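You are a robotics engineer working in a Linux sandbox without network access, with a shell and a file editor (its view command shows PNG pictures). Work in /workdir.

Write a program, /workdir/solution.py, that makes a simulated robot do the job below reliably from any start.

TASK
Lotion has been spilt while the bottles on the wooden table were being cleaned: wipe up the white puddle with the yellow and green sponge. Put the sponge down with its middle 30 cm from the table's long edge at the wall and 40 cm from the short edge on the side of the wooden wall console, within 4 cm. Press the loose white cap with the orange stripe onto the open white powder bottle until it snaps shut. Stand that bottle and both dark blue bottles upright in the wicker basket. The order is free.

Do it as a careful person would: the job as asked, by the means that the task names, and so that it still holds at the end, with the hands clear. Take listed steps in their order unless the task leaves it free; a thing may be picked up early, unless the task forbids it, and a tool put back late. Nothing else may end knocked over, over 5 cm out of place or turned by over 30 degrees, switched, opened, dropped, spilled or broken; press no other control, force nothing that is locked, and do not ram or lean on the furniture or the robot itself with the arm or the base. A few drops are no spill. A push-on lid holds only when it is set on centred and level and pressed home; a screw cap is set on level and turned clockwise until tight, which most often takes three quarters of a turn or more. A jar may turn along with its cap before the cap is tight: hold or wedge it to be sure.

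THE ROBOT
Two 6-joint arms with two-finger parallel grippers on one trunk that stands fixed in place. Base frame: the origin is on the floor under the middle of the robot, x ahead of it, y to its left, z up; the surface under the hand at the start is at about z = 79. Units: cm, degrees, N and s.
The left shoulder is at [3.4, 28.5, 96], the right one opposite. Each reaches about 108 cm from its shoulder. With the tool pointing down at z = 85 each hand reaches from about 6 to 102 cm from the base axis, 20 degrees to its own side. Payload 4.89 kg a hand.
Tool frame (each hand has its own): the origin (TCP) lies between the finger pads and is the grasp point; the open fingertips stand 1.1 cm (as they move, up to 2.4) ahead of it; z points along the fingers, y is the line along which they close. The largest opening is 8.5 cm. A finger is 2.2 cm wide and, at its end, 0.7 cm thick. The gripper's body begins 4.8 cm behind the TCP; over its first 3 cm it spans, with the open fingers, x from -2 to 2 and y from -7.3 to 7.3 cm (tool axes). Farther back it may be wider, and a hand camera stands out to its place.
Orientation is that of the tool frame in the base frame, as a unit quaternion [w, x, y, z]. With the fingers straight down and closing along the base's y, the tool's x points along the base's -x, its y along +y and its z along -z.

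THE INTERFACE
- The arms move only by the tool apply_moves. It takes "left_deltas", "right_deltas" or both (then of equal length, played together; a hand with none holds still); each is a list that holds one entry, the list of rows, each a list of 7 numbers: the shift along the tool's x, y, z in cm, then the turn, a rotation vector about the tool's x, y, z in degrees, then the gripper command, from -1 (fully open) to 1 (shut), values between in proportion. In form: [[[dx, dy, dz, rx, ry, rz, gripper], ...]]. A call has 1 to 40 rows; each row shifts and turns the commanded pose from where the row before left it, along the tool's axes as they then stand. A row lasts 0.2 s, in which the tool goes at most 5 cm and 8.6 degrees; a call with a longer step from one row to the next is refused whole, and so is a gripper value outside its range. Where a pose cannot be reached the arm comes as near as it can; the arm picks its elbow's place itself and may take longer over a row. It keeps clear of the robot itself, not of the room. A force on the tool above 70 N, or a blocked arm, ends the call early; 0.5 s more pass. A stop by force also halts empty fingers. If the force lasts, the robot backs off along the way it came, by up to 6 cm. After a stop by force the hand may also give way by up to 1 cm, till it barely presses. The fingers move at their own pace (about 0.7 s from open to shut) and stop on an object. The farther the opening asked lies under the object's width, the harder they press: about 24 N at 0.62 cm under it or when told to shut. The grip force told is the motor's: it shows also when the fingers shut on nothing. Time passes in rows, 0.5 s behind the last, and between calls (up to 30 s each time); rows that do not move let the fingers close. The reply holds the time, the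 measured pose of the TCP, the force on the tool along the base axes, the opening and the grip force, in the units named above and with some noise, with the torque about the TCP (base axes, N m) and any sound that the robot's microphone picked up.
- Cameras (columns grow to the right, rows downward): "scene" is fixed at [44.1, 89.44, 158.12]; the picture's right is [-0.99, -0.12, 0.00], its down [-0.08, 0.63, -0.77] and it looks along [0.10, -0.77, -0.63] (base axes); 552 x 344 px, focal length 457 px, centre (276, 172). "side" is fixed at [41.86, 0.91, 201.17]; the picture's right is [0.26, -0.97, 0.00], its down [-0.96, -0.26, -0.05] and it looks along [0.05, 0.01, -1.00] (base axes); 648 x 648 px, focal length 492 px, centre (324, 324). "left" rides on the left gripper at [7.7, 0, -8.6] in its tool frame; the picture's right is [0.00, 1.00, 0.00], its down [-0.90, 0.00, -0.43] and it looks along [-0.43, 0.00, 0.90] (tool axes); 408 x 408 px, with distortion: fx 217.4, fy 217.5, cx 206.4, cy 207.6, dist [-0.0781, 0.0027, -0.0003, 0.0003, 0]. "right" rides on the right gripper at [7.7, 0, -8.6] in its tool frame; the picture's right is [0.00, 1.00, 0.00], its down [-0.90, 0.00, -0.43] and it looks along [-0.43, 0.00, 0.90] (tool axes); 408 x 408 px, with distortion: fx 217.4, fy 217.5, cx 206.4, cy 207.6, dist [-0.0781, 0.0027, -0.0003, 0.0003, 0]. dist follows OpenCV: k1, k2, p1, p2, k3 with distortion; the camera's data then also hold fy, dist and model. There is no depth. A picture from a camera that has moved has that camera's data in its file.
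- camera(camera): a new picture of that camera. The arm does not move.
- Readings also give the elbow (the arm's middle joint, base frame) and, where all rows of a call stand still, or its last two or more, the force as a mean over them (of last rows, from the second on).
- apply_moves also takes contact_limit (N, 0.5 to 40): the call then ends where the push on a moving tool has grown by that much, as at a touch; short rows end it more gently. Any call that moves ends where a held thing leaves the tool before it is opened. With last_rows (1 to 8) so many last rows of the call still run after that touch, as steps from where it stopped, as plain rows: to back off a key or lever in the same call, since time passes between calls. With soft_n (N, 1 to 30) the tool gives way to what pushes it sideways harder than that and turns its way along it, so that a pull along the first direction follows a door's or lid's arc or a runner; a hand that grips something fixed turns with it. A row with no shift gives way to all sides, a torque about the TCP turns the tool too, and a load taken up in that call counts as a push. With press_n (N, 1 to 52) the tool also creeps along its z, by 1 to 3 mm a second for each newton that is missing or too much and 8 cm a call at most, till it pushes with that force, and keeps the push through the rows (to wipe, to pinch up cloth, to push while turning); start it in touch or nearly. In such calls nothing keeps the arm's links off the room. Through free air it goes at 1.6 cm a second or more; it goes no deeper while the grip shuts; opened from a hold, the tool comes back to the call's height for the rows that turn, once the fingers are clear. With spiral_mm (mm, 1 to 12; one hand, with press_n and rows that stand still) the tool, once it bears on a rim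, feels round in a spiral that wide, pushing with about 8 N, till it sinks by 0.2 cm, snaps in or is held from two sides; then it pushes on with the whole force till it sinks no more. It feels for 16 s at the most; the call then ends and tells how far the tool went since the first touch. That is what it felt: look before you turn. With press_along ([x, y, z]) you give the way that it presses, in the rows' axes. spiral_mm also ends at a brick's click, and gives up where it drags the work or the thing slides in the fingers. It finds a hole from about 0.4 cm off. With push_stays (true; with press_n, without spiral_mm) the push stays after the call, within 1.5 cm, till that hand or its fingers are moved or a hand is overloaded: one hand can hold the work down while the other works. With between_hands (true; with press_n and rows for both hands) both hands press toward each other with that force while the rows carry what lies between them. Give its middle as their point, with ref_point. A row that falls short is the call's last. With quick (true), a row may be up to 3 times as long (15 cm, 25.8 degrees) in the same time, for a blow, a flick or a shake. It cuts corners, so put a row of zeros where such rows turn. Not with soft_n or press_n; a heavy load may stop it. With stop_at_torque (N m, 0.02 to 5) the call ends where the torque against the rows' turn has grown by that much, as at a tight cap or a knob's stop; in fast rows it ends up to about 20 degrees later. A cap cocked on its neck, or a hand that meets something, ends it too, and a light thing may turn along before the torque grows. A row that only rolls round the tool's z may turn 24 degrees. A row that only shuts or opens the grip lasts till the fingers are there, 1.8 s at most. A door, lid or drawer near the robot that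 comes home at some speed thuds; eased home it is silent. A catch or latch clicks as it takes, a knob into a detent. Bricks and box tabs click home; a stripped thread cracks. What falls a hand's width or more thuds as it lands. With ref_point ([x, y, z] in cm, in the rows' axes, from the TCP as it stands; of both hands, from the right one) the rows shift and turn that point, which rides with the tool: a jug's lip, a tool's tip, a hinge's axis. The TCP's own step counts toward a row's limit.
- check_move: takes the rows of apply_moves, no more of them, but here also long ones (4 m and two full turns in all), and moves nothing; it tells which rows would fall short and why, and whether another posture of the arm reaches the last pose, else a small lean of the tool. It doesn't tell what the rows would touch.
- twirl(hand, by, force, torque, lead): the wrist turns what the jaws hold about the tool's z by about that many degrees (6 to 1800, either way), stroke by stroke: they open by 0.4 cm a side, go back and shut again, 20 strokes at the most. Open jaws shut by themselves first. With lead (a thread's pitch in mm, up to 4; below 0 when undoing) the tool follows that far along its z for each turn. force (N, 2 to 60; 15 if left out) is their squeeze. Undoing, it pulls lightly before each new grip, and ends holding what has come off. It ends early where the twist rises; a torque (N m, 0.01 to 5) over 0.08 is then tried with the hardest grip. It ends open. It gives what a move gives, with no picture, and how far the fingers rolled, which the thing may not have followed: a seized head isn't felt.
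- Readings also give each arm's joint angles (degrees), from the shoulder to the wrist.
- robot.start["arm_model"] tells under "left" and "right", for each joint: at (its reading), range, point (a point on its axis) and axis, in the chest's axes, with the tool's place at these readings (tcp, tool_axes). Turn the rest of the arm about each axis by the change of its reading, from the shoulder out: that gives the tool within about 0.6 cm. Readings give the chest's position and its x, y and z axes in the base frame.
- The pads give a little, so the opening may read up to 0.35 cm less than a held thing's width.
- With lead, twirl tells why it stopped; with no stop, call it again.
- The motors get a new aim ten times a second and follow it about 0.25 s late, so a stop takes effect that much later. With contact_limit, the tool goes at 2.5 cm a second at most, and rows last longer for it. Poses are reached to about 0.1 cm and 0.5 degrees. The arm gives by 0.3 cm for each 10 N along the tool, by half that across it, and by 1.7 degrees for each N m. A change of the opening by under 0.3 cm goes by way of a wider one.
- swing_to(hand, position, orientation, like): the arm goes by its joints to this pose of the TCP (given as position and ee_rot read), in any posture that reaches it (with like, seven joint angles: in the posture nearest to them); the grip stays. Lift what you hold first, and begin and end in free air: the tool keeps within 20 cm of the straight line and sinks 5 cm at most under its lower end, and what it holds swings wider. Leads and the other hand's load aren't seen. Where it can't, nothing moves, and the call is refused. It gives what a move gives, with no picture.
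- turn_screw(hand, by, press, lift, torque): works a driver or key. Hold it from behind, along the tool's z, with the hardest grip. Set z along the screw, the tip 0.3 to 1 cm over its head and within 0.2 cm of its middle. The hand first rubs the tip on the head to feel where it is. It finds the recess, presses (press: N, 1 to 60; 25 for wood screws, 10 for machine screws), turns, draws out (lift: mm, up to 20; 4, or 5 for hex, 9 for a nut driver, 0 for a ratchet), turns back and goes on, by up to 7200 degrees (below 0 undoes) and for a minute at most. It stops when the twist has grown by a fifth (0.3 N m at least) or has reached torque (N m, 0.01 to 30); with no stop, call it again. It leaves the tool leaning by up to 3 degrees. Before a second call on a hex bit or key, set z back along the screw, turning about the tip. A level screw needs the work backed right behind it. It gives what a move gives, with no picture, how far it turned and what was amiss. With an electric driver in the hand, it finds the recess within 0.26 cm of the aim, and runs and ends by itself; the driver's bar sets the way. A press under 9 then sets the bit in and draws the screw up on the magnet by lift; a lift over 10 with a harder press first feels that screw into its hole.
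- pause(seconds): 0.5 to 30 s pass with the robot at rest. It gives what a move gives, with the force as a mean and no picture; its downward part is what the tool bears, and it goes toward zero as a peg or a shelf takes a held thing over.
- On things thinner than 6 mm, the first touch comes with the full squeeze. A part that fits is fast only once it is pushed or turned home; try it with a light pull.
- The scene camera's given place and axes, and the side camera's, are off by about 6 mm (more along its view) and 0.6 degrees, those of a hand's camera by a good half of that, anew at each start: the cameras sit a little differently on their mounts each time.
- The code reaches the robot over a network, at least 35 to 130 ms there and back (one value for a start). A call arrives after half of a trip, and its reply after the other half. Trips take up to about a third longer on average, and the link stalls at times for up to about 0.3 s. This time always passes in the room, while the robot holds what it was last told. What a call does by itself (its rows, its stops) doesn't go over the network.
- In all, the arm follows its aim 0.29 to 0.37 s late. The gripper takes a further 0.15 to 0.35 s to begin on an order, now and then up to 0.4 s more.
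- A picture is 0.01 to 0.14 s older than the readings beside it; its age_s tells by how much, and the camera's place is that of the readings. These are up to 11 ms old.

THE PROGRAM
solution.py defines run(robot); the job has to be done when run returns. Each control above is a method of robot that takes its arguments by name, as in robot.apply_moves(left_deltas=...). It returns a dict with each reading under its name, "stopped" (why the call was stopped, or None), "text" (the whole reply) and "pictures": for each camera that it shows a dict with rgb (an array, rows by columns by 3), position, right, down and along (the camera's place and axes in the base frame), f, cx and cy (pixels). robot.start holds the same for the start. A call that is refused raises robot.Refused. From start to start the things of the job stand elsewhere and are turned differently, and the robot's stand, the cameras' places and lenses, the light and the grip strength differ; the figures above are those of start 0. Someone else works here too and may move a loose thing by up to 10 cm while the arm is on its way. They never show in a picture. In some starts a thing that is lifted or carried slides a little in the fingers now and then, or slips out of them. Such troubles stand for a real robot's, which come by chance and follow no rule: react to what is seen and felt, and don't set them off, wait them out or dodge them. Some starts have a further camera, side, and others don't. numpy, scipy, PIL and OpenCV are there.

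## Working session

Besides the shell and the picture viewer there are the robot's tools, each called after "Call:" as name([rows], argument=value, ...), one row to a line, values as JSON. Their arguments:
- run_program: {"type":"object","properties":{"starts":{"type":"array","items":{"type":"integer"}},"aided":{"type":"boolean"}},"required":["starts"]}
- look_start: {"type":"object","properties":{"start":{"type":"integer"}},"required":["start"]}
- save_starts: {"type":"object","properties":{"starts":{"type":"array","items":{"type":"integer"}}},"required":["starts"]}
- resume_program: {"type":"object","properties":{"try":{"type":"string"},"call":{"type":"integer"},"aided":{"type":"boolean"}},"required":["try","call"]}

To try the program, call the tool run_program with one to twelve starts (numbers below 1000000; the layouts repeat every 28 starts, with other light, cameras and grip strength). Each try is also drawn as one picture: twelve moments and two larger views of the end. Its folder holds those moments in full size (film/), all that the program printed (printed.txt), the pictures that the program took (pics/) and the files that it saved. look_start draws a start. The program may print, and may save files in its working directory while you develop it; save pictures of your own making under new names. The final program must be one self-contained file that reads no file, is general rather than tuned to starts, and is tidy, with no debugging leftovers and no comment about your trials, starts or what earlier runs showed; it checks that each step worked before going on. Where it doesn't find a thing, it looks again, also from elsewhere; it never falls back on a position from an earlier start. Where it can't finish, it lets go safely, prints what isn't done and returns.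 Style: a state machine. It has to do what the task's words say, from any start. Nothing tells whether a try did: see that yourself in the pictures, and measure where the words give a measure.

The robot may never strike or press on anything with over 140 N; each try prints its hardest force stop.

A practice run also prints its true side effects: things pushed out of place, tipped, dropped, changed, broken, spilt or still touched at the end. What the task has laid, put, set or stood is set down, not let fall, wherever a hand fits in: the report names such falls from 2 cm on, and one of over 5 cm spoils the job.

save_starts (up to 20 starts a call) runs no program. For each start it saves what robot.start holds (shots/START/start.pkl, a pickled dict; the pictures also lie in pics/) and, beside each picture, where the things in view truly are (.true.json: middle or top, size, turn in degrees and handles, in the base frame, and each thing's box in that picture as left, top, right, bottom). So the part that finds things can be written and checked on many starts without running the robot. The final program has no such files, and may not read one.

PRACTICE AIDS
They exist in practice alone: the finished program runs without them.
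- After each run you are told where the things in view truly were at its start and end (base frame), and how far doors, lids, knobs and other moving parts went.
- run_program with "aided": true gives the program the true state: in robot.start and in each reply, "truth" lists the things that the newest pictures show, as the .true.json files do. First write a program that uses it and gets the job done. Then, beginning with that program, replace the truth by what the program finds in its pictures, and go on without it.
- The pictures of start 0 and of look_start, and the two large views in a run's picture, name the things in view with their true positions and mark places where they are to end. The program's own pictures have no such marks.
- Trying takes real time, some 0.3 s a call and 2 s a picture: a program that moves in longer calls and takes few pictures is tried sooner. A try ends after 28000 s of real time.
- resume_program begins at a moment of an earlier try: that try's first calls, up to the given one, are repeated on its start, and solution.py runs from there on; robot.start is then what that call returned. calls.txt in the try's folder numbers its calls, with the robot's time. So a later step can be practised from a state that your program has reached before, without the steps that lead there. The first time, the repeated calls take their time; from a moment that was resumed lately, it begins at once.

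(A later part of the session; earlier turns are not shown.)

```bash
cd /workdir/dev; wc -l src/*.py; cat src/10_head.py src/40_view.py
```

```text
  114 src/10_head.py
  122 src/20_shapes.py
   92 src/30_arm.py
  126 src/40_view.py
   82 src/45_world.py
  330 src/50_fit.py
  362 src/60_plan.py
  132 src/70_body.py
  179 src/75_eyes.py
  353 src/80_job.py
 1892 total
"""Wipe up the lotion, cap the powder bottle and stand three bottles in the basket.

The program keeps a model of the table (World), made by fitting known shapes to camera pictures
(Eyes), plans collision-free moves in that model (Planner), plays them (Body) and works through
the job as a state machine (Job). Units are cm, degrees and N; places are in the base frame.
"""
import contextlib
import functools
import itertools
import re
from collections import Counter, namedtuple

import cv2
import numpy as np
from scipy import ndimage
from scipy.cluster.hierarchy import fcluster, linkage
from scipy.spatial.transform import Rotation

HANDS = ("left", "right")
SIDE = {"left": 1.0, "right": -1.0}
UP = np.array([0.0, 0.0, 1.0])

TABLE_Z = 79.0
TABLE_SIZE = (80.0, 150.0)
TALLEST = 28
FRONT_X = 16.5
BASKET_FLOOR = 0.8
SPILL_STEP = 0.2
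SPONGE_FROM_WALL, SPONGE_FROM_END = 30.0, 40.0


class Trouble(Exception):
    """A step did not go as planned; the state machine looks again and decides anew."""


class Dropped(Trouble):
    """The thing in the hand has left the fingers."""

    def __init__(self, name):
        super().__init__("the %s left the fingers" % name)
        self.name = name


# ------------------------------------------------------------------ geometry

def wrap(angle, period=360.0):
    return (angle + period / 2) % period - period / 2


def heading(vector):
    return np.degrees(np.arctan2(vector[..., 1], vector[..., 0]))


def flat(angle):
    """The level unit vector with this heading."""
    return np.array([np.cos(np.radians(angle)), np.sin(np.radians(angle)), 0.0])


def turn(axis, angle):
    """Rotation matrix about x (0), y (1) or z (2); a stack of them for an array of angles."""
    c, s = np.cos(np.radians(angle)), np.sin(np.radians(angle))
    i, j = (axis + 1) % 3, (axis + 2) % 3
    out = np.zeros(np.shape(c) + (3, 3))
    out[..., axis, axis] = 1
    out[..., i, i], out[..., i, j], out[..., j, i], out[..., j, j] = c, -s, s, c
    return out


def frame(rotation, position):
    out = np.zeros(np.broadcast_shapes(np.shape(rotation)[:-2], np.shape(position)[:-1]) + (4, 4))
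    out[..., :3, :3], out[..., :3, 3], out[..., 3, 3] = rotation, position, 1
    return out


def inverse(pose):
    return frame(pose[:3, :3].T, -pose[:3, :3].T @ pose[:3, 3])


def apply(pose, points):
    """Points of a frame in the base frame; a stack of frames gives a stack of point sets."""
    return points @ np.swapaxes(pose[..., :3, :3], -1, -2) + pose[..., None, :3, 3]


def shifted(pose, shift):
    return frame(pose[:3, :3], pose[:3, 3] + shift)


def rotation_of(vector):
    return cv2.Rodrigues(np.radians(np.asarray(vector, float)))[0]


def gulf(a, b):
    """How far two poses are apart, in cm and degrees."""
    step = inverse(a) @ b
    return np.array([np.linalg.norm(step[:3, 3]), np.degrees(Rotation.from_matrix(step[:3, :3]).magnitude())])


def angle_between(a, b):
    return np.degrees(np.arccos(np.clip(a @ b, -1, 1)))


def tool_pose(position, azimuth, tilt=0.0, roll=0.0):
    """Tool frame with the fingers down, leaning by tilt toward azimuth, the camera behind them."""
    lean = turn(2, azimuth) @ turn(0, roll) @ turn(1, -np.asarray(tilt))
    return frame(lean * [-1, 1, -1], position)


def tool_angles(pose):
    """Azimuth, tilt and roll that tool_pose needs for this orientation."""
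    lean = pose[:3, :3] * [-1, 1, -1]
    return np.degrees([np.arctan2(-lean[0, 1], lean[1, 1]), np.arctan2(lean[2, 0], lean[2, 2]),
                       np.arcsin(np.clip(lean[2, 1], -1, 1))])


# ------------------------------------------------------------------ pictures

UNSEEN, WOOD, WHITE, NAVY, LEAF, YELLOW, PALE, WICKER, OTHER = range(9)
COLOURS = {"white": [WHITE], "blue": [NAVY], "pale": [WHITE, PALE], "sponge": [LEAF, YELLOW], "wicker": [WICKER]}


def grown(mask, pixels):
    """A mask made wider (or narrower, below 0) by that many pixels."""
    if pixels:
        disc = cv2.getStructuringElement(cv2.MORPH_ELLIPSE, (2 * abs(pixels) + 1,) * 2)
        mask = (cv2.dilate if pixels > 0 else cv2.erode)(mask.astype(np.uint8), disc)
    return mask > 0


def sort_colours(rgb):
    """The colour class of each pixel, and its brightness as against the wood in the same picture."""
    red, green, blue = np.moveaxis(cv2.GaussianBlur(rgb.astype(np.float32), (0, 0), 0.8) + 4, -1, 0)
    warm, yellow = np.log(red / green), np.log(green / blue)
    wood = (yellow > 0.64) & (warm > 0.24) & (warm < 0.7)
    light = green / (np.median(green[wood]) if wood.sum() > 500 else 85)
    grain = cv2.blur(np.abs(np.log(green / cv2.blur(green, (7, 7)))), (7, 7))
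    wood |= (yellow > 0.4) & (warm > 0.29) & (warm < 0.6) & (grain < 0.03) & (light > 0.5)
    wicker = (warm > 0.08) & (warm < 0.4) & (yellow > 0.16) & (yellow < 0.64) & (light < 1.7)
    bluish = (yellow < -0.04) & (warm > -0.4) & (warm < 0.3) & (light > 0.12)
    navy = bluish & (yellow < -0.28)
    navy |= bluish & (warm > 0.04) & (light < 0.8) & grown(navy, 8)
    classes = [(WOOD, wood),
               (NAVY, grown(grown(navy, 2), -2)),
               (WHITE, (np.abs(warm) < 0.19) & (np.abs(yellow - 0.04) < 0.2) & (light > 0.8)),
               (LEAF, (warm < -0.25) & (yellow > 0.05)),
               (YELLOW, (warm < 0.24) & (yellow > 0.55)),
               (PALE, (warm < 0.02) & (yellow > 0.2) & (light > 0.8)),
               (WICKER, cv2.blur(wicker.astype(np.float32), (5, 5)) > 0.5)]
    return np.select([mask for _, mask in classes], [label for label, _ in classes], OTHER).astype(np.uint8), light


class View:
    """One picture as a pinhole camera sees it, with the robot itself masked out."""

    def __init__(self, name, picture, mount, tools, gaps, carried=()):
        self.name, self.mount, self.by_hand = name, mount, name in HANDS
        self.given = frame(np.array([picture[k] for k in ("right", "down", "along")], float).T, picture["position"])
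        self.pose = self.given @ frame(rotation_of(mount[3:]), mount[:3])
        self.focal = float(picture["f"])
        self.centre = np.array([picture["cx"], picture["cy"]], float) - 0.5
        rgb = np.ascontiguousarray(picture["rgb"][..., :3])
        inside = np.ones(rgb.shape[:2], np.uint8)
        if picture.get("dist") is not None:
            border = 20
            lens = np.array([[self.focal, 0, self.centre[0]], [0, picture.get("fy", self.focal), self.centre[1]],
                             [0, 0, 1]])
            self.centre += border
            ideal = np.array([[self.focal, 0, self.centre[0]], [0, self.focal, self.centre[1]], [0, 0, 1]])
            size = (rgb.shape[1] + 2 * border, rgb.shape[0] + 2 * border)
            maps = cv2.initUndistortRectifyMap(lens, np.array(picture["dist"], float), None, ideal, size, cv2.CV_32F)
            rgb = cv2.remap(rgb, *maps, cv2.INTER_CUBIC, borderMode=cv2.BORDER_REPLICATE)
            inside = cv2.remap(inside, *maps, cv2.INTER_NEAREST)
        self.rgb, self.size = rgb, rgb.shape[:2]
        self.colours, self.light = sort_colours(rgb)
        self.colours[(inside == 0) | self.robot_mask(tools, gaps)] = UNSEEN
        self.carried = self.silhouette([part for thing in carried for part in thing.parts()], 5)
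        self.masks = {}

    def remount(self):
        self.pose = self.given @ frame(rotation_of(self.mount[3:]), self.mount[:3])

    def project(self, points):
        """Pixel places and depths of points."""
        local = (points - self.pose[:3, 3]) @ self.pose[:3, :3]
        depth = np.maximum(local[..., 2], 0.5)
        return local[..., :2] * (self.focal / depth)[..., None] + self.centre, local[..., 2]

    def lookup(self, image, points):
        """What an image of this view holds where the points appear; 0 outside of it."""
        pixels, depth = self.project(points)
        return self.at(image, pixels) * (depth > 1)

    def at(self, image, pixels):
        column, row = np.moveaxis(np.rint(np.clip(pixels, -1, 5000)).astype(np.intp), -1, 0)
        inside = (column >= 0) & (column < self.size[1]) & (row >= 0) & (row < self.size[0])
        return image[row * inside, column * inside] * inside

    def silhouette(self, parts, grow=0):
        """Mask of the convex hulls of these sets of points."""
        mask = np.zeros(self.size, np.uint8)
        for part in parts:
            pixels, depth = self.project(part)
            if depth.max() > 1:
                hull = cv2.convexHull(np.rint(np.clip(pixels[depth > 1], -4000, 4000) * 16).astype(np.int32))
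                cv2.fillConvexPoly(mask, hull, 1, shift=4)
        return grown(mask, grow)

    def robot_mask(self, tools, gaps):
        mask = np.zeros(self.size, bool)
        for hand, tool in tools.items():
            blocks = [apply(tool, block_points(block)) for block in gripper_blocks(gaps[hand])]
            if hand == self.name:
                dark = (self.colours == OTHER) | (self.light < 0.45) & (self.colours != NAVY)
                near = self.silhouette(blocks[:8], 14)
                near[-90:] = True
                mask |= self.silhouette(blocks[:8], 1) | grown(near & grown(grown(dark, -1), 1), 2)
                continue
            arm = self.silhouette(blocks, 6).astype(np.uint8)
            centres, radii = link_balls(solve_arm(hand, tool[None])[2])
            arm |= (np.linalg.norm(centres[0] - self.pose[:3, 3], axis=1) < 2.2 * radii).any()
            for pixel, depth, radius in zip(*self.project(centres[0]), radii + 1.8):
                if depth > 1.5 * radius and np.abs(pixel).max() < 3000:
                    slant = np.sqrt(1 + ((pixel - self.centre) ** 2).sum() / self.focal ** 2)
                    cv2.circle(arm, tuple(map(int, pixel)), int(self.focal * radius * slant / depth), 1, -1)
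            mask |= (arm > 0) & ((self.colours != WOOD) | (self.light < 0.5))
        return mask

    def match(self, colour, table, held=False):
        """1 where the picture has this colour, -1 where it has another and 0 where it cannot tell.

        Beyond the table, white things cannot be told from the wall.
        """
        if (colour, held) not in self.masks:
            own = np.isin(self.colours, COLOURS[colour])
            known = (self.colours != UNSEEN) & (held | ~self.carried)
            if WHITE in COLOURS[colour]:
                known &= self.silhouette([table.outline(-1.0)]) | ~(own | (self.colours == OTHER))
            self.masks[colour, held] = (np.where(own, 1, -1) * known).astype(np.int8)
        return self.masks[colour, held]
```

```bash
cd /workdir/dev; cat src/75_eyes.py
```

```text
# ------------------------------------------------------------------ seeing

WANTED = {"basket": BASKET, "blue bottle": BLUE, "other blue bottle": BLUE, "powder bottle": POWDER,
          "green bottle": GREEN, "cap": CAP, "sponge": SPONGE}
TIPPED = (FLAT, EDGE, *LEANING)
FALLEN = {BLUE: TIPPED, POWDER: TIPPED, CAPPED: TIPPED, GREEN: (FLAT,), CAP: (FLAT, EDGE), SPONGE: (FLAT,)}
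GOOD_FIT = 0.62

# The left hand camera's place, azimuth and tilt for the views of a survey.
HIGH_VIEWS = (((40, 27, 137), 0, -12), ((64, 22, 132), 0, 8), ((75, 20, 124), -60, -5), ((79, 48, 128), -90, 0))
LOW_VIEWS = (((44, 74, 114), -80, 35),)


def viewpoint(hand, place, azimuth, tilt):
    """Tool pose that puts the left hand's camera at this place, or the right one's at its mirror image."""
    pose = tool_pose(np.array(place) * [1, SIDE[hand], 1], azimuth * SIDE[hand], tilt)
    return pose @ frame(np.eye(3), -CAMERA_IN_TOOL)


class Eyes:
    """Takes pictures and keeps the world in step with them."""

    def __init__(self, robot, world, body):
        self.robot, self.world, self.body = robot, world, body
        self.fixed = [camera for camera in robot.start["pictures"] if camera not in HANDS]
        world.fixed_cameras = [robot.start["pictures"][camera]["position"] for camera in self.fixed]
        self.mounts = {camera: np.zeros(6) for camera in (*HANDS, *self.fixed)}
        self.shapes = dict(WANTED)
        self.calibrated = False

    def snap(self, *cameras):
        body, views = self.body, []
        carried = [self.world.things[body.load.name]] if body.load else []
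        for camera in cameras:
            picture = self.robot.camera(camera=camera)["pictures"][camera]
            views.append(View(camera, picture, self.mounts[camera], body.tools, body.gaps, carried))
        return views

    def look(self, hand):
        """Fresh pictures from the hand and the fixed cameras, with the world brought up to date."""
        views = self.snap(*self.fixed, hand)
        self.update(views)
        return views

    def update(self, views):
        """Follow the things that are no longer where they were; one that cannot be followed is a Trouble."""
        world, load = self.world, self.body.load
        for name in [name for name in world.things if name not in world.lost and not (load and name == load.name)]:
            thing, others = world.things[name], world.others(name)
            rating = rate(thing, views, world, others)
            if rating.count < 25 or rating.share >= GOOD_FIT:
                continue
            found = search(thing.shape, views, world, others, near=thing.middle) if thing.upright else NOT_FOUND
            if found.share >= max(GOOD_FIT, rating.share + 0.15) and found.count >= 25:
                world.things[name] = found.thing
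            elif missing(thing, views, world, others):
                world.lost.add(name)
                raise Trouble("the %s is not where it was" % name)

    def sharpen(self, name, views):
        """Refine a thing at rest on close pictures, and rate it there."""
        world, thing, others = self.world, self.world.things[name], self.world.others(name)
        spread = ON_GROUND if abs(wrap(thing.lean, 90)) < 0.1 else PROPPED
        world.things[name] = fit(thing, views, world, others, spread / 4)
        return rate(world.things[name], views, world, others)

    def check_load(self, views):
        """Find how the load sits in the fingers now; it may have slid down, or swung round the pads."""
        body, world = self.body, self.world
        tool, thing, others = body.tools[body.hand], world.things[body.load.name], world.others(body.load.name)
        best = (-1.0, thing)
        for swing, drop in itertools.product((0, 20, -20, 40, -40, 60, -60), (0, 1.5, 3)):
            pose = raised(tool @ frame(turn(1, swing), 0) @ body.load.hold, -drop)
            across = np.cross(tool[:3, 1], pose[:3, 2])
            axes = np.stack([across / np.linalg.norm(across), tool[:3, 1], pose[:3, 2]], 1)
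            found = fit(Thing(thing.shape, pose), views, world, others, IN_HAND, axes, held=True)
            merit = rate(found, views, world, others, held=True).share - 0.12 * bool(swing or drop)
            best = max(best, (merit, found), key=lambda pair: pair[0])
            if best[0] > 0.72:
                break
        body.hold(body.hand, body.load._replace(hold=inverse(tool) @ best[1].pose))
        return best[0]

    def tour(self, viewpoints, shift):
        """Pictures from those of the viewpoints that each hand can reach; the hands end parked."""
        body, views = self.body, []
        for hand in HANDS:
            for place, azimuth, tilt in viewpoints:
                pose = viewpoint(hand, place + shift, azimuth, tilt)
                if body.planner.slack(hand, pose[None])[0] > 0 and body.planner.route(hand, pose) is not None:
                    body.travel(hand, pose)
                    views += self.snap(hand)
            body.park(hand)
        return views

    def survey(self, round_number):
        """Look over the whole table from many sides, each round from other places, and find everything anew."""
        shift = np.array([[0, 0, 0], [-4, 9, 3], [-3, -7, -2]][round_number % 3])
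        for hand in HANDS:
            self.body.set_gap(hand, OPEN)
            self.body.park(hand)
        views = self.tour(HIGH_VIEWS, shift)
        if not self.calibrated:
            self.sketch(views)
        views += self.tour(LOW_VIEWS, shift * UP)
        latest = self.snap(*HANDS, *self.fixed)
        if not self.calibrated:
            self.tune(views + latest)
        latest = [view for view in latest if view.by_hand or view.name in self.fixed]
        self.interpret(views + latest)
        self.update(latest)

    def sketch(self, views):
        """A first model of the table, good enough to move about in."""
        table = find_table(views)
        if table is None:
            raise Trouble("the table was not found")
        self.world.table = table
        self.find_all(views, 0.4, fallen=False)
        map_clutter(views, self.world)

    def tune(self, views):
        """Work out how the cameras sit on their mounts; a fixed one that disagrees is not used."""
        world = self.world
        calibrate([(name, views) for name in world.things], self.mounts, world)
        for camera in list(self.fixed):
            own = [view for view in views if view.name == camera]
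            ratings = [rate(thing, own, world, world.others(name)) for name, thing in world.things.items()]
            if sum(r.share * r.count for r in ratings) < 0.5 * sum(r.count for r in ratings):
                self.fixed.remove(camera)
        for view in views:
            view.masks.clear()
        world.table = find_table(views) or world.table
        self.calibrated = True

    def interpret(self, views):
        self.find_all(views, GOOD_FIT, fallen=True)
        self.check_cap(views)
        puddle = find_puddle(views, self.world)
        if len(puddle) * SPILL_STEP ** 2 > 2:
            self.world.spill = puddle
        map_clutter(views, self.world)

    def find_all(self, views, least, fallen):
        """Keep the things that the pictures bear out well, and search the whole table for the others."""
        world = self.world
        world.lost.clear()
        for name, thing in list(world.things.items()):
            if rate(thing, views, world, world.others(name)).share < GOOD_FIT or name == "cap":
                del world.things[name]
        for name, shape in self.shapes.items():
            others, thing = world.others(name), world.things.pop(name, None)
            best = rate(thing, views, world, others) if thing else NOT_FOUND
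            if best.share < 0.8:
                found = search(shape, views, world, others)
                best = found if found.share > best.share else best
            if best.share < 0.8 and fallen and shape in FALLEN:
                found = search(shape, views, world, others, FALLEN[shape])
                best = found if found.share > best.share + (0.05 if shape is CAP else 0.12) else best
            if fallen and shape is CAP and best.thing and abs(best.thing.pose[2, 0]) < 0.5:
                best = turn_over(best.thing, views, world, others)
            if best.share >= least:
                world.things[name] = best.thing

    def check_cap(self, views):
        """See whether the cap is on the bottle; one that sits there without having snapped is still to be pressed."""
        world, name = self.world, "powder bottle"
        if name not in world.things:
            return
        pose, others = world.things[name].pose, world.others(name, "cap")
        bare, capped = (rate(Thing(shape, pose), views, world, others).share for shape in (POWDER, CAPPED))
        if self.shapes[name] is CAPPED and bare > capped + 0.04:
            self.shapes.update({name: POWDER, "cap": CAP})
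            world.things[name] = Thing(POWDER, pose)
            self.find_all(views, GOOD_FIT, fallen=True)
        elif self.shapes[name] is POWDER and capped > bare + 0.04:
            world.things["cap"] = Thing(CAP, seats(world.things[name])[0][0])
```

```bash
cd /workdir/dev; cat t_cast.py; echo ------; cat replay.py; echo ------; cat debug.py; echo -----; cat t_eval.py; echo ----; cat build.py; echo ----; cat ed.py; echo; cat data.py
```

```text
from replay import *
rows={}
def chroma(rgb):
    r,g,b=np.moveaxis(cv2.GaussianBlur(rgb.astype(np.float32),(0,0),0.8)+4,-1,0); return np.log(r/g),np.log(g/b),g
for f in sorted(glob.glob('/workdir/shots/*/start.pkl')):
    s=int(f.split('/')[-2]); d=pickle.load(open(f,'rb')); T,G=tools_of(d); L,tab=layout(s); tb=Table(frame(np.eye(3),tab))
    for c,p in d['pictures'].items():
        v=View(c,p,np.zeros(6),T,G); w,y,g=chroma(v.rgb)
        top=v.silhouette([tb.outline(-2)]); wood=top&(y>0.5)&(w>0.0)
        med=lambda m:[np.median(a[m]) if m.sum()>25 else np.nan for a in (w,y,g)]
        W=med(wood)
        wh=np.zeros(v.size,bool)
        for k,x,yy,yaw in L:
            if k in('powder','cap'):
                sh={'powder':POWDER,'cap':CAP}[k]; wh|=v.silhouette(Thing(sh,resting(sh,x,yy,yaw)).parts(),-2)
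        wh&=(y<0.4)&(g>0.9*W[2])&(y>-0.45)&(v.colours!=UNSEEN)
        if c in HANDS: own=v.silhouette([apply(T[c],block_points(b)) for b in gripper_blocks(G[c])[:8]],-6)&(y<0.3)
        else: own=v.silhouette([apply(T[h],block_points(b)) for h in HANDS for b in gripper_blocks(G[h])],-1)&(y<0.3)&(g<W[2])
        grey=(np.abs(w)<0.4)&(np.abs(y)<0.35)&~top&(g>40)
        rows[s,c]=W+med(wh)+med(own)+med(grey)+[wood.mean()]
pickle.dump(rows,open('cast.pkl','wb'))
------
"rebuild the world of a run from its first survey"
from data import *
import time
SRC=source(80).replace("        out[good] = np.min([room.min(1) for room in rooms], 0)\n","        out[good] = np.min([room.min(1) for room in rooms], 0); self.rooms=np.array([room.min(1) for room in rooms]).T\n")
exec(SRC)
SH={s.name:s for s in (CAP,POWDER,CAPPED,BLUE,GREEN,SPONGE,BASKET)}
def last(s): return sorted(glob.glob(f'/workdir/runs/*_start{s}'))[-1] if not isinstance(s,str) else '/workdir/runs/'+s
def pics(s): return pickle.load(open(last(s)+'/pics.pkl','rb'))
def things_of(p): return {n:Thing(SH[s],P) for n,(s,P) in p['things'].items()}
def view(p,mount=None):
    p=dict(p,rgb=cv2.imdecode(p['png'],1)); T=things_of(p)
    v=View(p['cam'],p,p['mount'] if mount is None else mount,*tools_of(p['read']),[T[p['load']]] if p['load'] else []); v.things=T; return v
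def overlay(v,things=None,gamma=0.7):
    im=(255*(v.rgb/255.)**gamma).astype(np.uint8)
    for t in (things if things is not None else v.things.values()):
        for q in outline(v,t)[1]: cv2.circle(im,(int(q[0]+.5),int(q[1]+.5)),1,(255,0,0),-1)
    return im
PAL=np.array([[0,0,0],[150,100,40],[255,255,255],[0,0,255],[0,160,0],[255,255,0],[170,255,170],[200,150,200],[90,90,90]],np.uint8)
def show(ims,names=None,n=4,size=448):
    ims=[cv2.resize(i,None,fx=size/max(i.shape),fy=size/max(i.shape),interpolation=cv2.INTER_AREA) for i in ims]
    montage(ims,min(n,len(ims)),'/workdir/dev/m1.png',names or list(range(len(ims))))
class Fake:
    def __init__(s,P): s.start={'pictures':{p['cam']:p for p in P[:20]}}
def rebuild(s):
    P=pics(s); W=World(); E=Eyes(Fake(P),W,None)
    n=next(i for i,p in enumerate(P) if p['cam']=='side')+1
    V=[view(p,E.mounts[p['cam']]) for p in P[:n]]
    E.sketch([v for v in V if v.by_hand][:8]); E.tune(V); E.interpret(V); return P,W,E,V
def cl(W):
    h=(W.clutter<0).sum(2); im=np.zeros(h.shape+(3,),np.uint8); im[...,0]=np.clip(h*9,0,255); im[...,1]=(h>0)*80
    im=cv2.resize(im,None,fx=5,fy=5,interpolation=cv2.INTER_NEAREST)
    for t in W.things.values():
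        q=(np.vstack(t.parts())-W.clutter_origin+.5)[:,1::-1]*5; cv2.polylines(im,[cv2.convexHull(q.astype(np.int32))],True,(255,255,255))
    for q in (W.spill-W.clutter_origin+.5)[:,1::-1]*5: im[int(q[1]),int(q[0])]=(0,255,255)
    return im[::-1,::-1].copy()
if __name__=='__main__':
    P=pics(int(sys.argv[1]) if sys.argv[1].isdigit() else sys.argv[1]); idx=list(map(int,sys.argv[2:])); show([overlay(view(P[i])) for i in idx],idx)
------


# ================================================================== DEV ONLY
import pickle as _pk, time as _time, traceback as _tb
_log = open("log.txt", "w")
def _say(*a): print(*a, file=_log, flush=True)
def _r(x, n=2): return np.round(np.asarray(x, float), n).tolist()
class _Spy:
    def __init__(s, robot):
        s._r, s.start, s.Refused, s.pics, s.n, s.last, s.job, s.truth = robot, robot.start, robot.Refused, [], 0, robot.start, None, None
    def camera(s, camera):
        r = s._r.camera(camera=camera); s.n += 1
        p = dict(r["pictures"][camera]); p.update(cam=camera, tag=s.n, truth=r.get("truth"), read={k: v for k, v in s.last.items() if k not in ("pictures", "truth", "text", "arm_model")})
        ok, p["png"] = cv2.imencode(".png", p.pop("rgb"))
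        j = s.job
        p["things"] = {n: (t.shape.name, t.pose) for n, t in j.world.things.items()}; p["mount"] = j.eyes.mounts[camera].copy(); p["load"] = j.body.load and j.body.load.name
        s.pics.append(p); s.truth = (s.truth if s.pics[-2:][0]["tag"] == s.n - 1 and s.truth else []) + (r.get("truth") or [])
        _say(s.n, "pic", camera, len(s.pics) - 1)
        return r
    def apply_moves(s, **k):
        r = s.last = s._r.apply_moves(**k); s.n += 1
        h = "left" if "left_deltas" in k else "right"
        _say(s.n, r["time"], h[0], len(k[h + "_deltas"][0]), r[h + "_position"], "F", r.get(h + "_mean force", r[h + "_force"]), "gap", r[h + "_finger_gap"], r[h + "_grip_force"],
             {a: b for a, b in k.items() if "deltas" not in a} or "", (r["stopped"] or "")[:80], r.get("heard", ""))
        return r
def _errs(job, names):
    T = job.body.robot.truth or []
    for n in names:
        t = job.world.things.get(n)
        if t is None: _say("   ", n, "MISSING"); continue
        size = {BLUE: 7.7, POWDER: 7.3, CAPPED: 7.3, CAP: 7.0, BASKET: 34.0, GREEN: 7.4}.get(t.shape)
        c = [x for x in T if "centre" in x and (x.get("size", [0])[0] == size or (t.shape is SPONGE and x["name"] == "sponge"))]
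        m = t.pose[:3, 3] + t.pose[:3, 2] * {BLUE: 9.4, CAPPED: 7.35, GREEN: 8.7}.get(t.shape, t.shape.half[2])
        e = ""
        if c:
            x = min(c, key=lambda x: np.linalg.norm(m - x["centre"])); e = f"err {_r(m - x['centre'])} yaw {wrap(t.yaw - x.get('yaw', t.yaw), 180):.0f} truetilt {x.get('tilt')}"
        _say("   ", n, _r(t.middle, 1), f"yaw {t.yaw:.0f} lean {t.lean:.1f}", e)
def _wrap(cls, name, after=None, show=True):
    f = getattr(cls, name)
    def g(self, *a, **k):
        if show: _say("==", name, self.task.name if cls is Job and self.task else "")
        try: out = f(self, *a, **k)
        except Trouble as t: _say("!!", name, t); raise
        if after: after(self, out, *a)
        return out
    g.__name__ = name; setattr(cls, name, g)
for _n in ("survey", "take", "put", "cap", "wipe", "recover", "seat_cap"):
    if hasattr(Job, _n): _wrap(Job, _n)
_wrap(Job, "choose", lambda s, o: s.task and _say("   plan", s.task.name, s.task.state.__name__, s.grasp.hand, _r(s.grasp.cost, 1), _r(tool_angles(s.grasp.pose), 0), s.grasp.width), False)
_wrap(Eyes, "interpret", lambda s, o, v: (_errs(s.robot.job, s.shapes), _say("    table", _r(s.world.table.pose[:2, 3]), "spill", len(s.world.spill), s.fixed, {k: _r(m, 1) for k, m in s.mounts.items() if k in HANDS})), False)
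_wrap(Eyes, "sharpen", lambda s, o, n, v: (_say("    close", _r(o[1:])), _errs(s.robot.job, [n])), False)
_wrap(Eyes, "check_load", lambda s, o, v: (_say("    load", _r(o)), _errs(s.robot.job, [s.body.load.name])), False)
_wrap(Job, "inspect", lambda s, o, *a: _say("    traces", len(o), len(o) and _r(o.mean(0), 1)), False)
def run(robot):
    spy = _Spy(robot); job = spy.job = Job(spy); t0 = _time.process_time()
    try:
        if "HOOK" in globals(): HOOK(job)
        else: job.run()
    finally:
        _pk.dump(spy.pics, open("pics.pkl", "wb")); print("calls", spy.n, "t", spy.last["time"], "cpu", round(_time.process_time() - t0))
-----
"ratings and fit errors of known things on logged pictures (surveys' last, close looks, loads)"
from t_marks import *
import collections
st=collections.defaultdict(list)
def tr(P,idx,t):
    size={BLUE:7.7,POWDER:7.3,CAPPED:7.3,CAP:7.0}.get(t.shape); m=t.pose[:3,3]+t.pose[:3,2]*{BLUE:9.4,CAPPED:7.35}.get(t.shape,t.shape.half[2])
    c=[x for i in idx for x in (P[i]['truth'] or []) if 'centre' in x and x.get('size',[0])[0]==size]
    if not c: return None
    x=min(c,key=lambda x:np.linalg.norm(m-x['centre'])); e=np.linalg.norm((m-x['centre'])[:2]); return e if e<3 else None
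for s in sys.argv[1:]:
    _,W,E,V=rebuild(s); P,S=surveys(s); ins={i for x in S for i in x}
    groups=[('survey',S[-1])]+[('look',[i-2,i-1,i]) for i in range(2,len(P)) if i not in ins and P[i]['cam'] in HANDS and P[i-1]['cam']=='side']
    for kind,idx in groups:
        V=[view(P[i]) for i in idx]; T=things_of(P[idx[-1]]); W.things=dict(T); ld=P[idx[-1]]['load']
        for n,t in T.items():
            if t.shape not in (BLUE,POWDER,CAPPED,CAP): continue
            o=W.others(n)
            if n==ld:
                tool=tools_of(P[idx[-1]]['read'])[0][P[idx[-1]]['cam']]; ac=np.cross(tool[:3,1],t.pose[:3,2])
                f=fit(t,V,W,o,IN_HAND,np.stack([ac/np.linalg.norm(ac),tool[:3,1],t.pose[:3,2]],1),held=True); r=rate(f,V,W,o,held=True); k='load'
            else:
                if kind=='look' and np.linalg.norm(t.middle-V[-1].pose[:3,3])>32: continue
                f=fit(t,V,W,o,ON_GROUND/4); r=rate(f,V,W,o); k=kind+('-basket' if W.in_basket(t) else '')
            if r.count>=25: st[k,t.shape.name].append((r.share,tr(P,idx,f) or np.nan))
for k,v in sorted(st.items()):
    v=np.array(v); print(k,len(v),'share mean %.2f min %.2f'%(v[:,0].mean(),v[:,0].min()),'err mean %.2f max %.2f'%(np.nanmean(v[:,1]),np.nanmax(v[:,1])) if np.isfinite(v[:,1]).any() else '')
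----
import sys; from data import source
s=source()
if 'final' not in sys.argv:
    s+=open('/workdir/dev/debug.py').read()
    for f in sys.argv[1:]: s+=open('/workdir/dev/'+f).read()
open('/workdir/solution.py','w').write(s); compile(s,'solution.py','exec'); print(len(s.splitlines()),'lines')
----
import glob
def sub(n,a,b,cnt=1):
    f=glob.glob(f'/workdir/dev/src/{n}_*.py')[0]; s=open(f).read()
    assert a in s,('NOT FOUND',n,a[:60]); open(f,'w').write(s.replace(a,b) if cnt==0 else s.replace(a,b,cnt))
def between(n,a,b,new):
    f=glob.glob(f'/workdir/dev/src/{n}_*.py')[0]; s=open(f).read()
    i=s.index(a); j=s.index(b,i+1) if b else len(s); open(f,'w').write(s[:i]+new+s[j:])

import sys,glob,pickle,json,numpy as np,cv2,os
sys.path.insert(0,'/workdir/dev')
from common import load,truth
from mont import montage
def source(upto=99):
    return ''.join(open(f).read() for f in sorted(glob.glob('/workdir/dev/src/*.py')) if int(os.path.basename(f)[:2])<=upto)
def tools_of(r):
    from scipy.spatial.transform import Rotation
    T={}
    for h in('left','right'):
        w,x,y,z=r[h+'_ee_rot']; M=np.eye(4); M[:3,:3]=Rotation.from_quat([x,y,z,w]).as_matrix(); M[:3,3]=r[h+'_position']; T[h]=M
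    return T,{h:r[h+'_finger_gap'] for h in T}
GREENS={}
def layout(s):
    "true things of a layout as (kind,x,y,yaw)"
    s%=28; T=truth(s)+(truth(s+28) if s<12 else [])
    f='/workdir/dev/extra.json'
    if os.path.exists(f): T+=json.load(open(f)).get(str(s),[])
    out={}; tab=[t for t in T if t['name']=='wooden table'][0]['top']
    for t in T:
        k={7.7:'blue',7.4:'green',7.3:'powder',34.0:'basket'}.get(t.get('size',[0])[0])
        if t['name']=='flip lid': k='green'; t=dict(t,yaw=-90)
        if t['name']=='sponge':
            c=np.array(t['corners'])[:,:2]; e=np.roll(c,1,0)-c; e=e[np.argmax(np.hypot(*e.T))]; k='sponge'; t=dict(t,yaw=np.degrees(np.arctan2(e[1],e[0])))
        if k: out[k,round(t['centre'][0]),round(t['centre'][1])]=(k,*t['centre'][:2],t['yaw'])
    return list(out.values())+[('cap',tab[0]+7,tab[1]-3,-90)],tab
```

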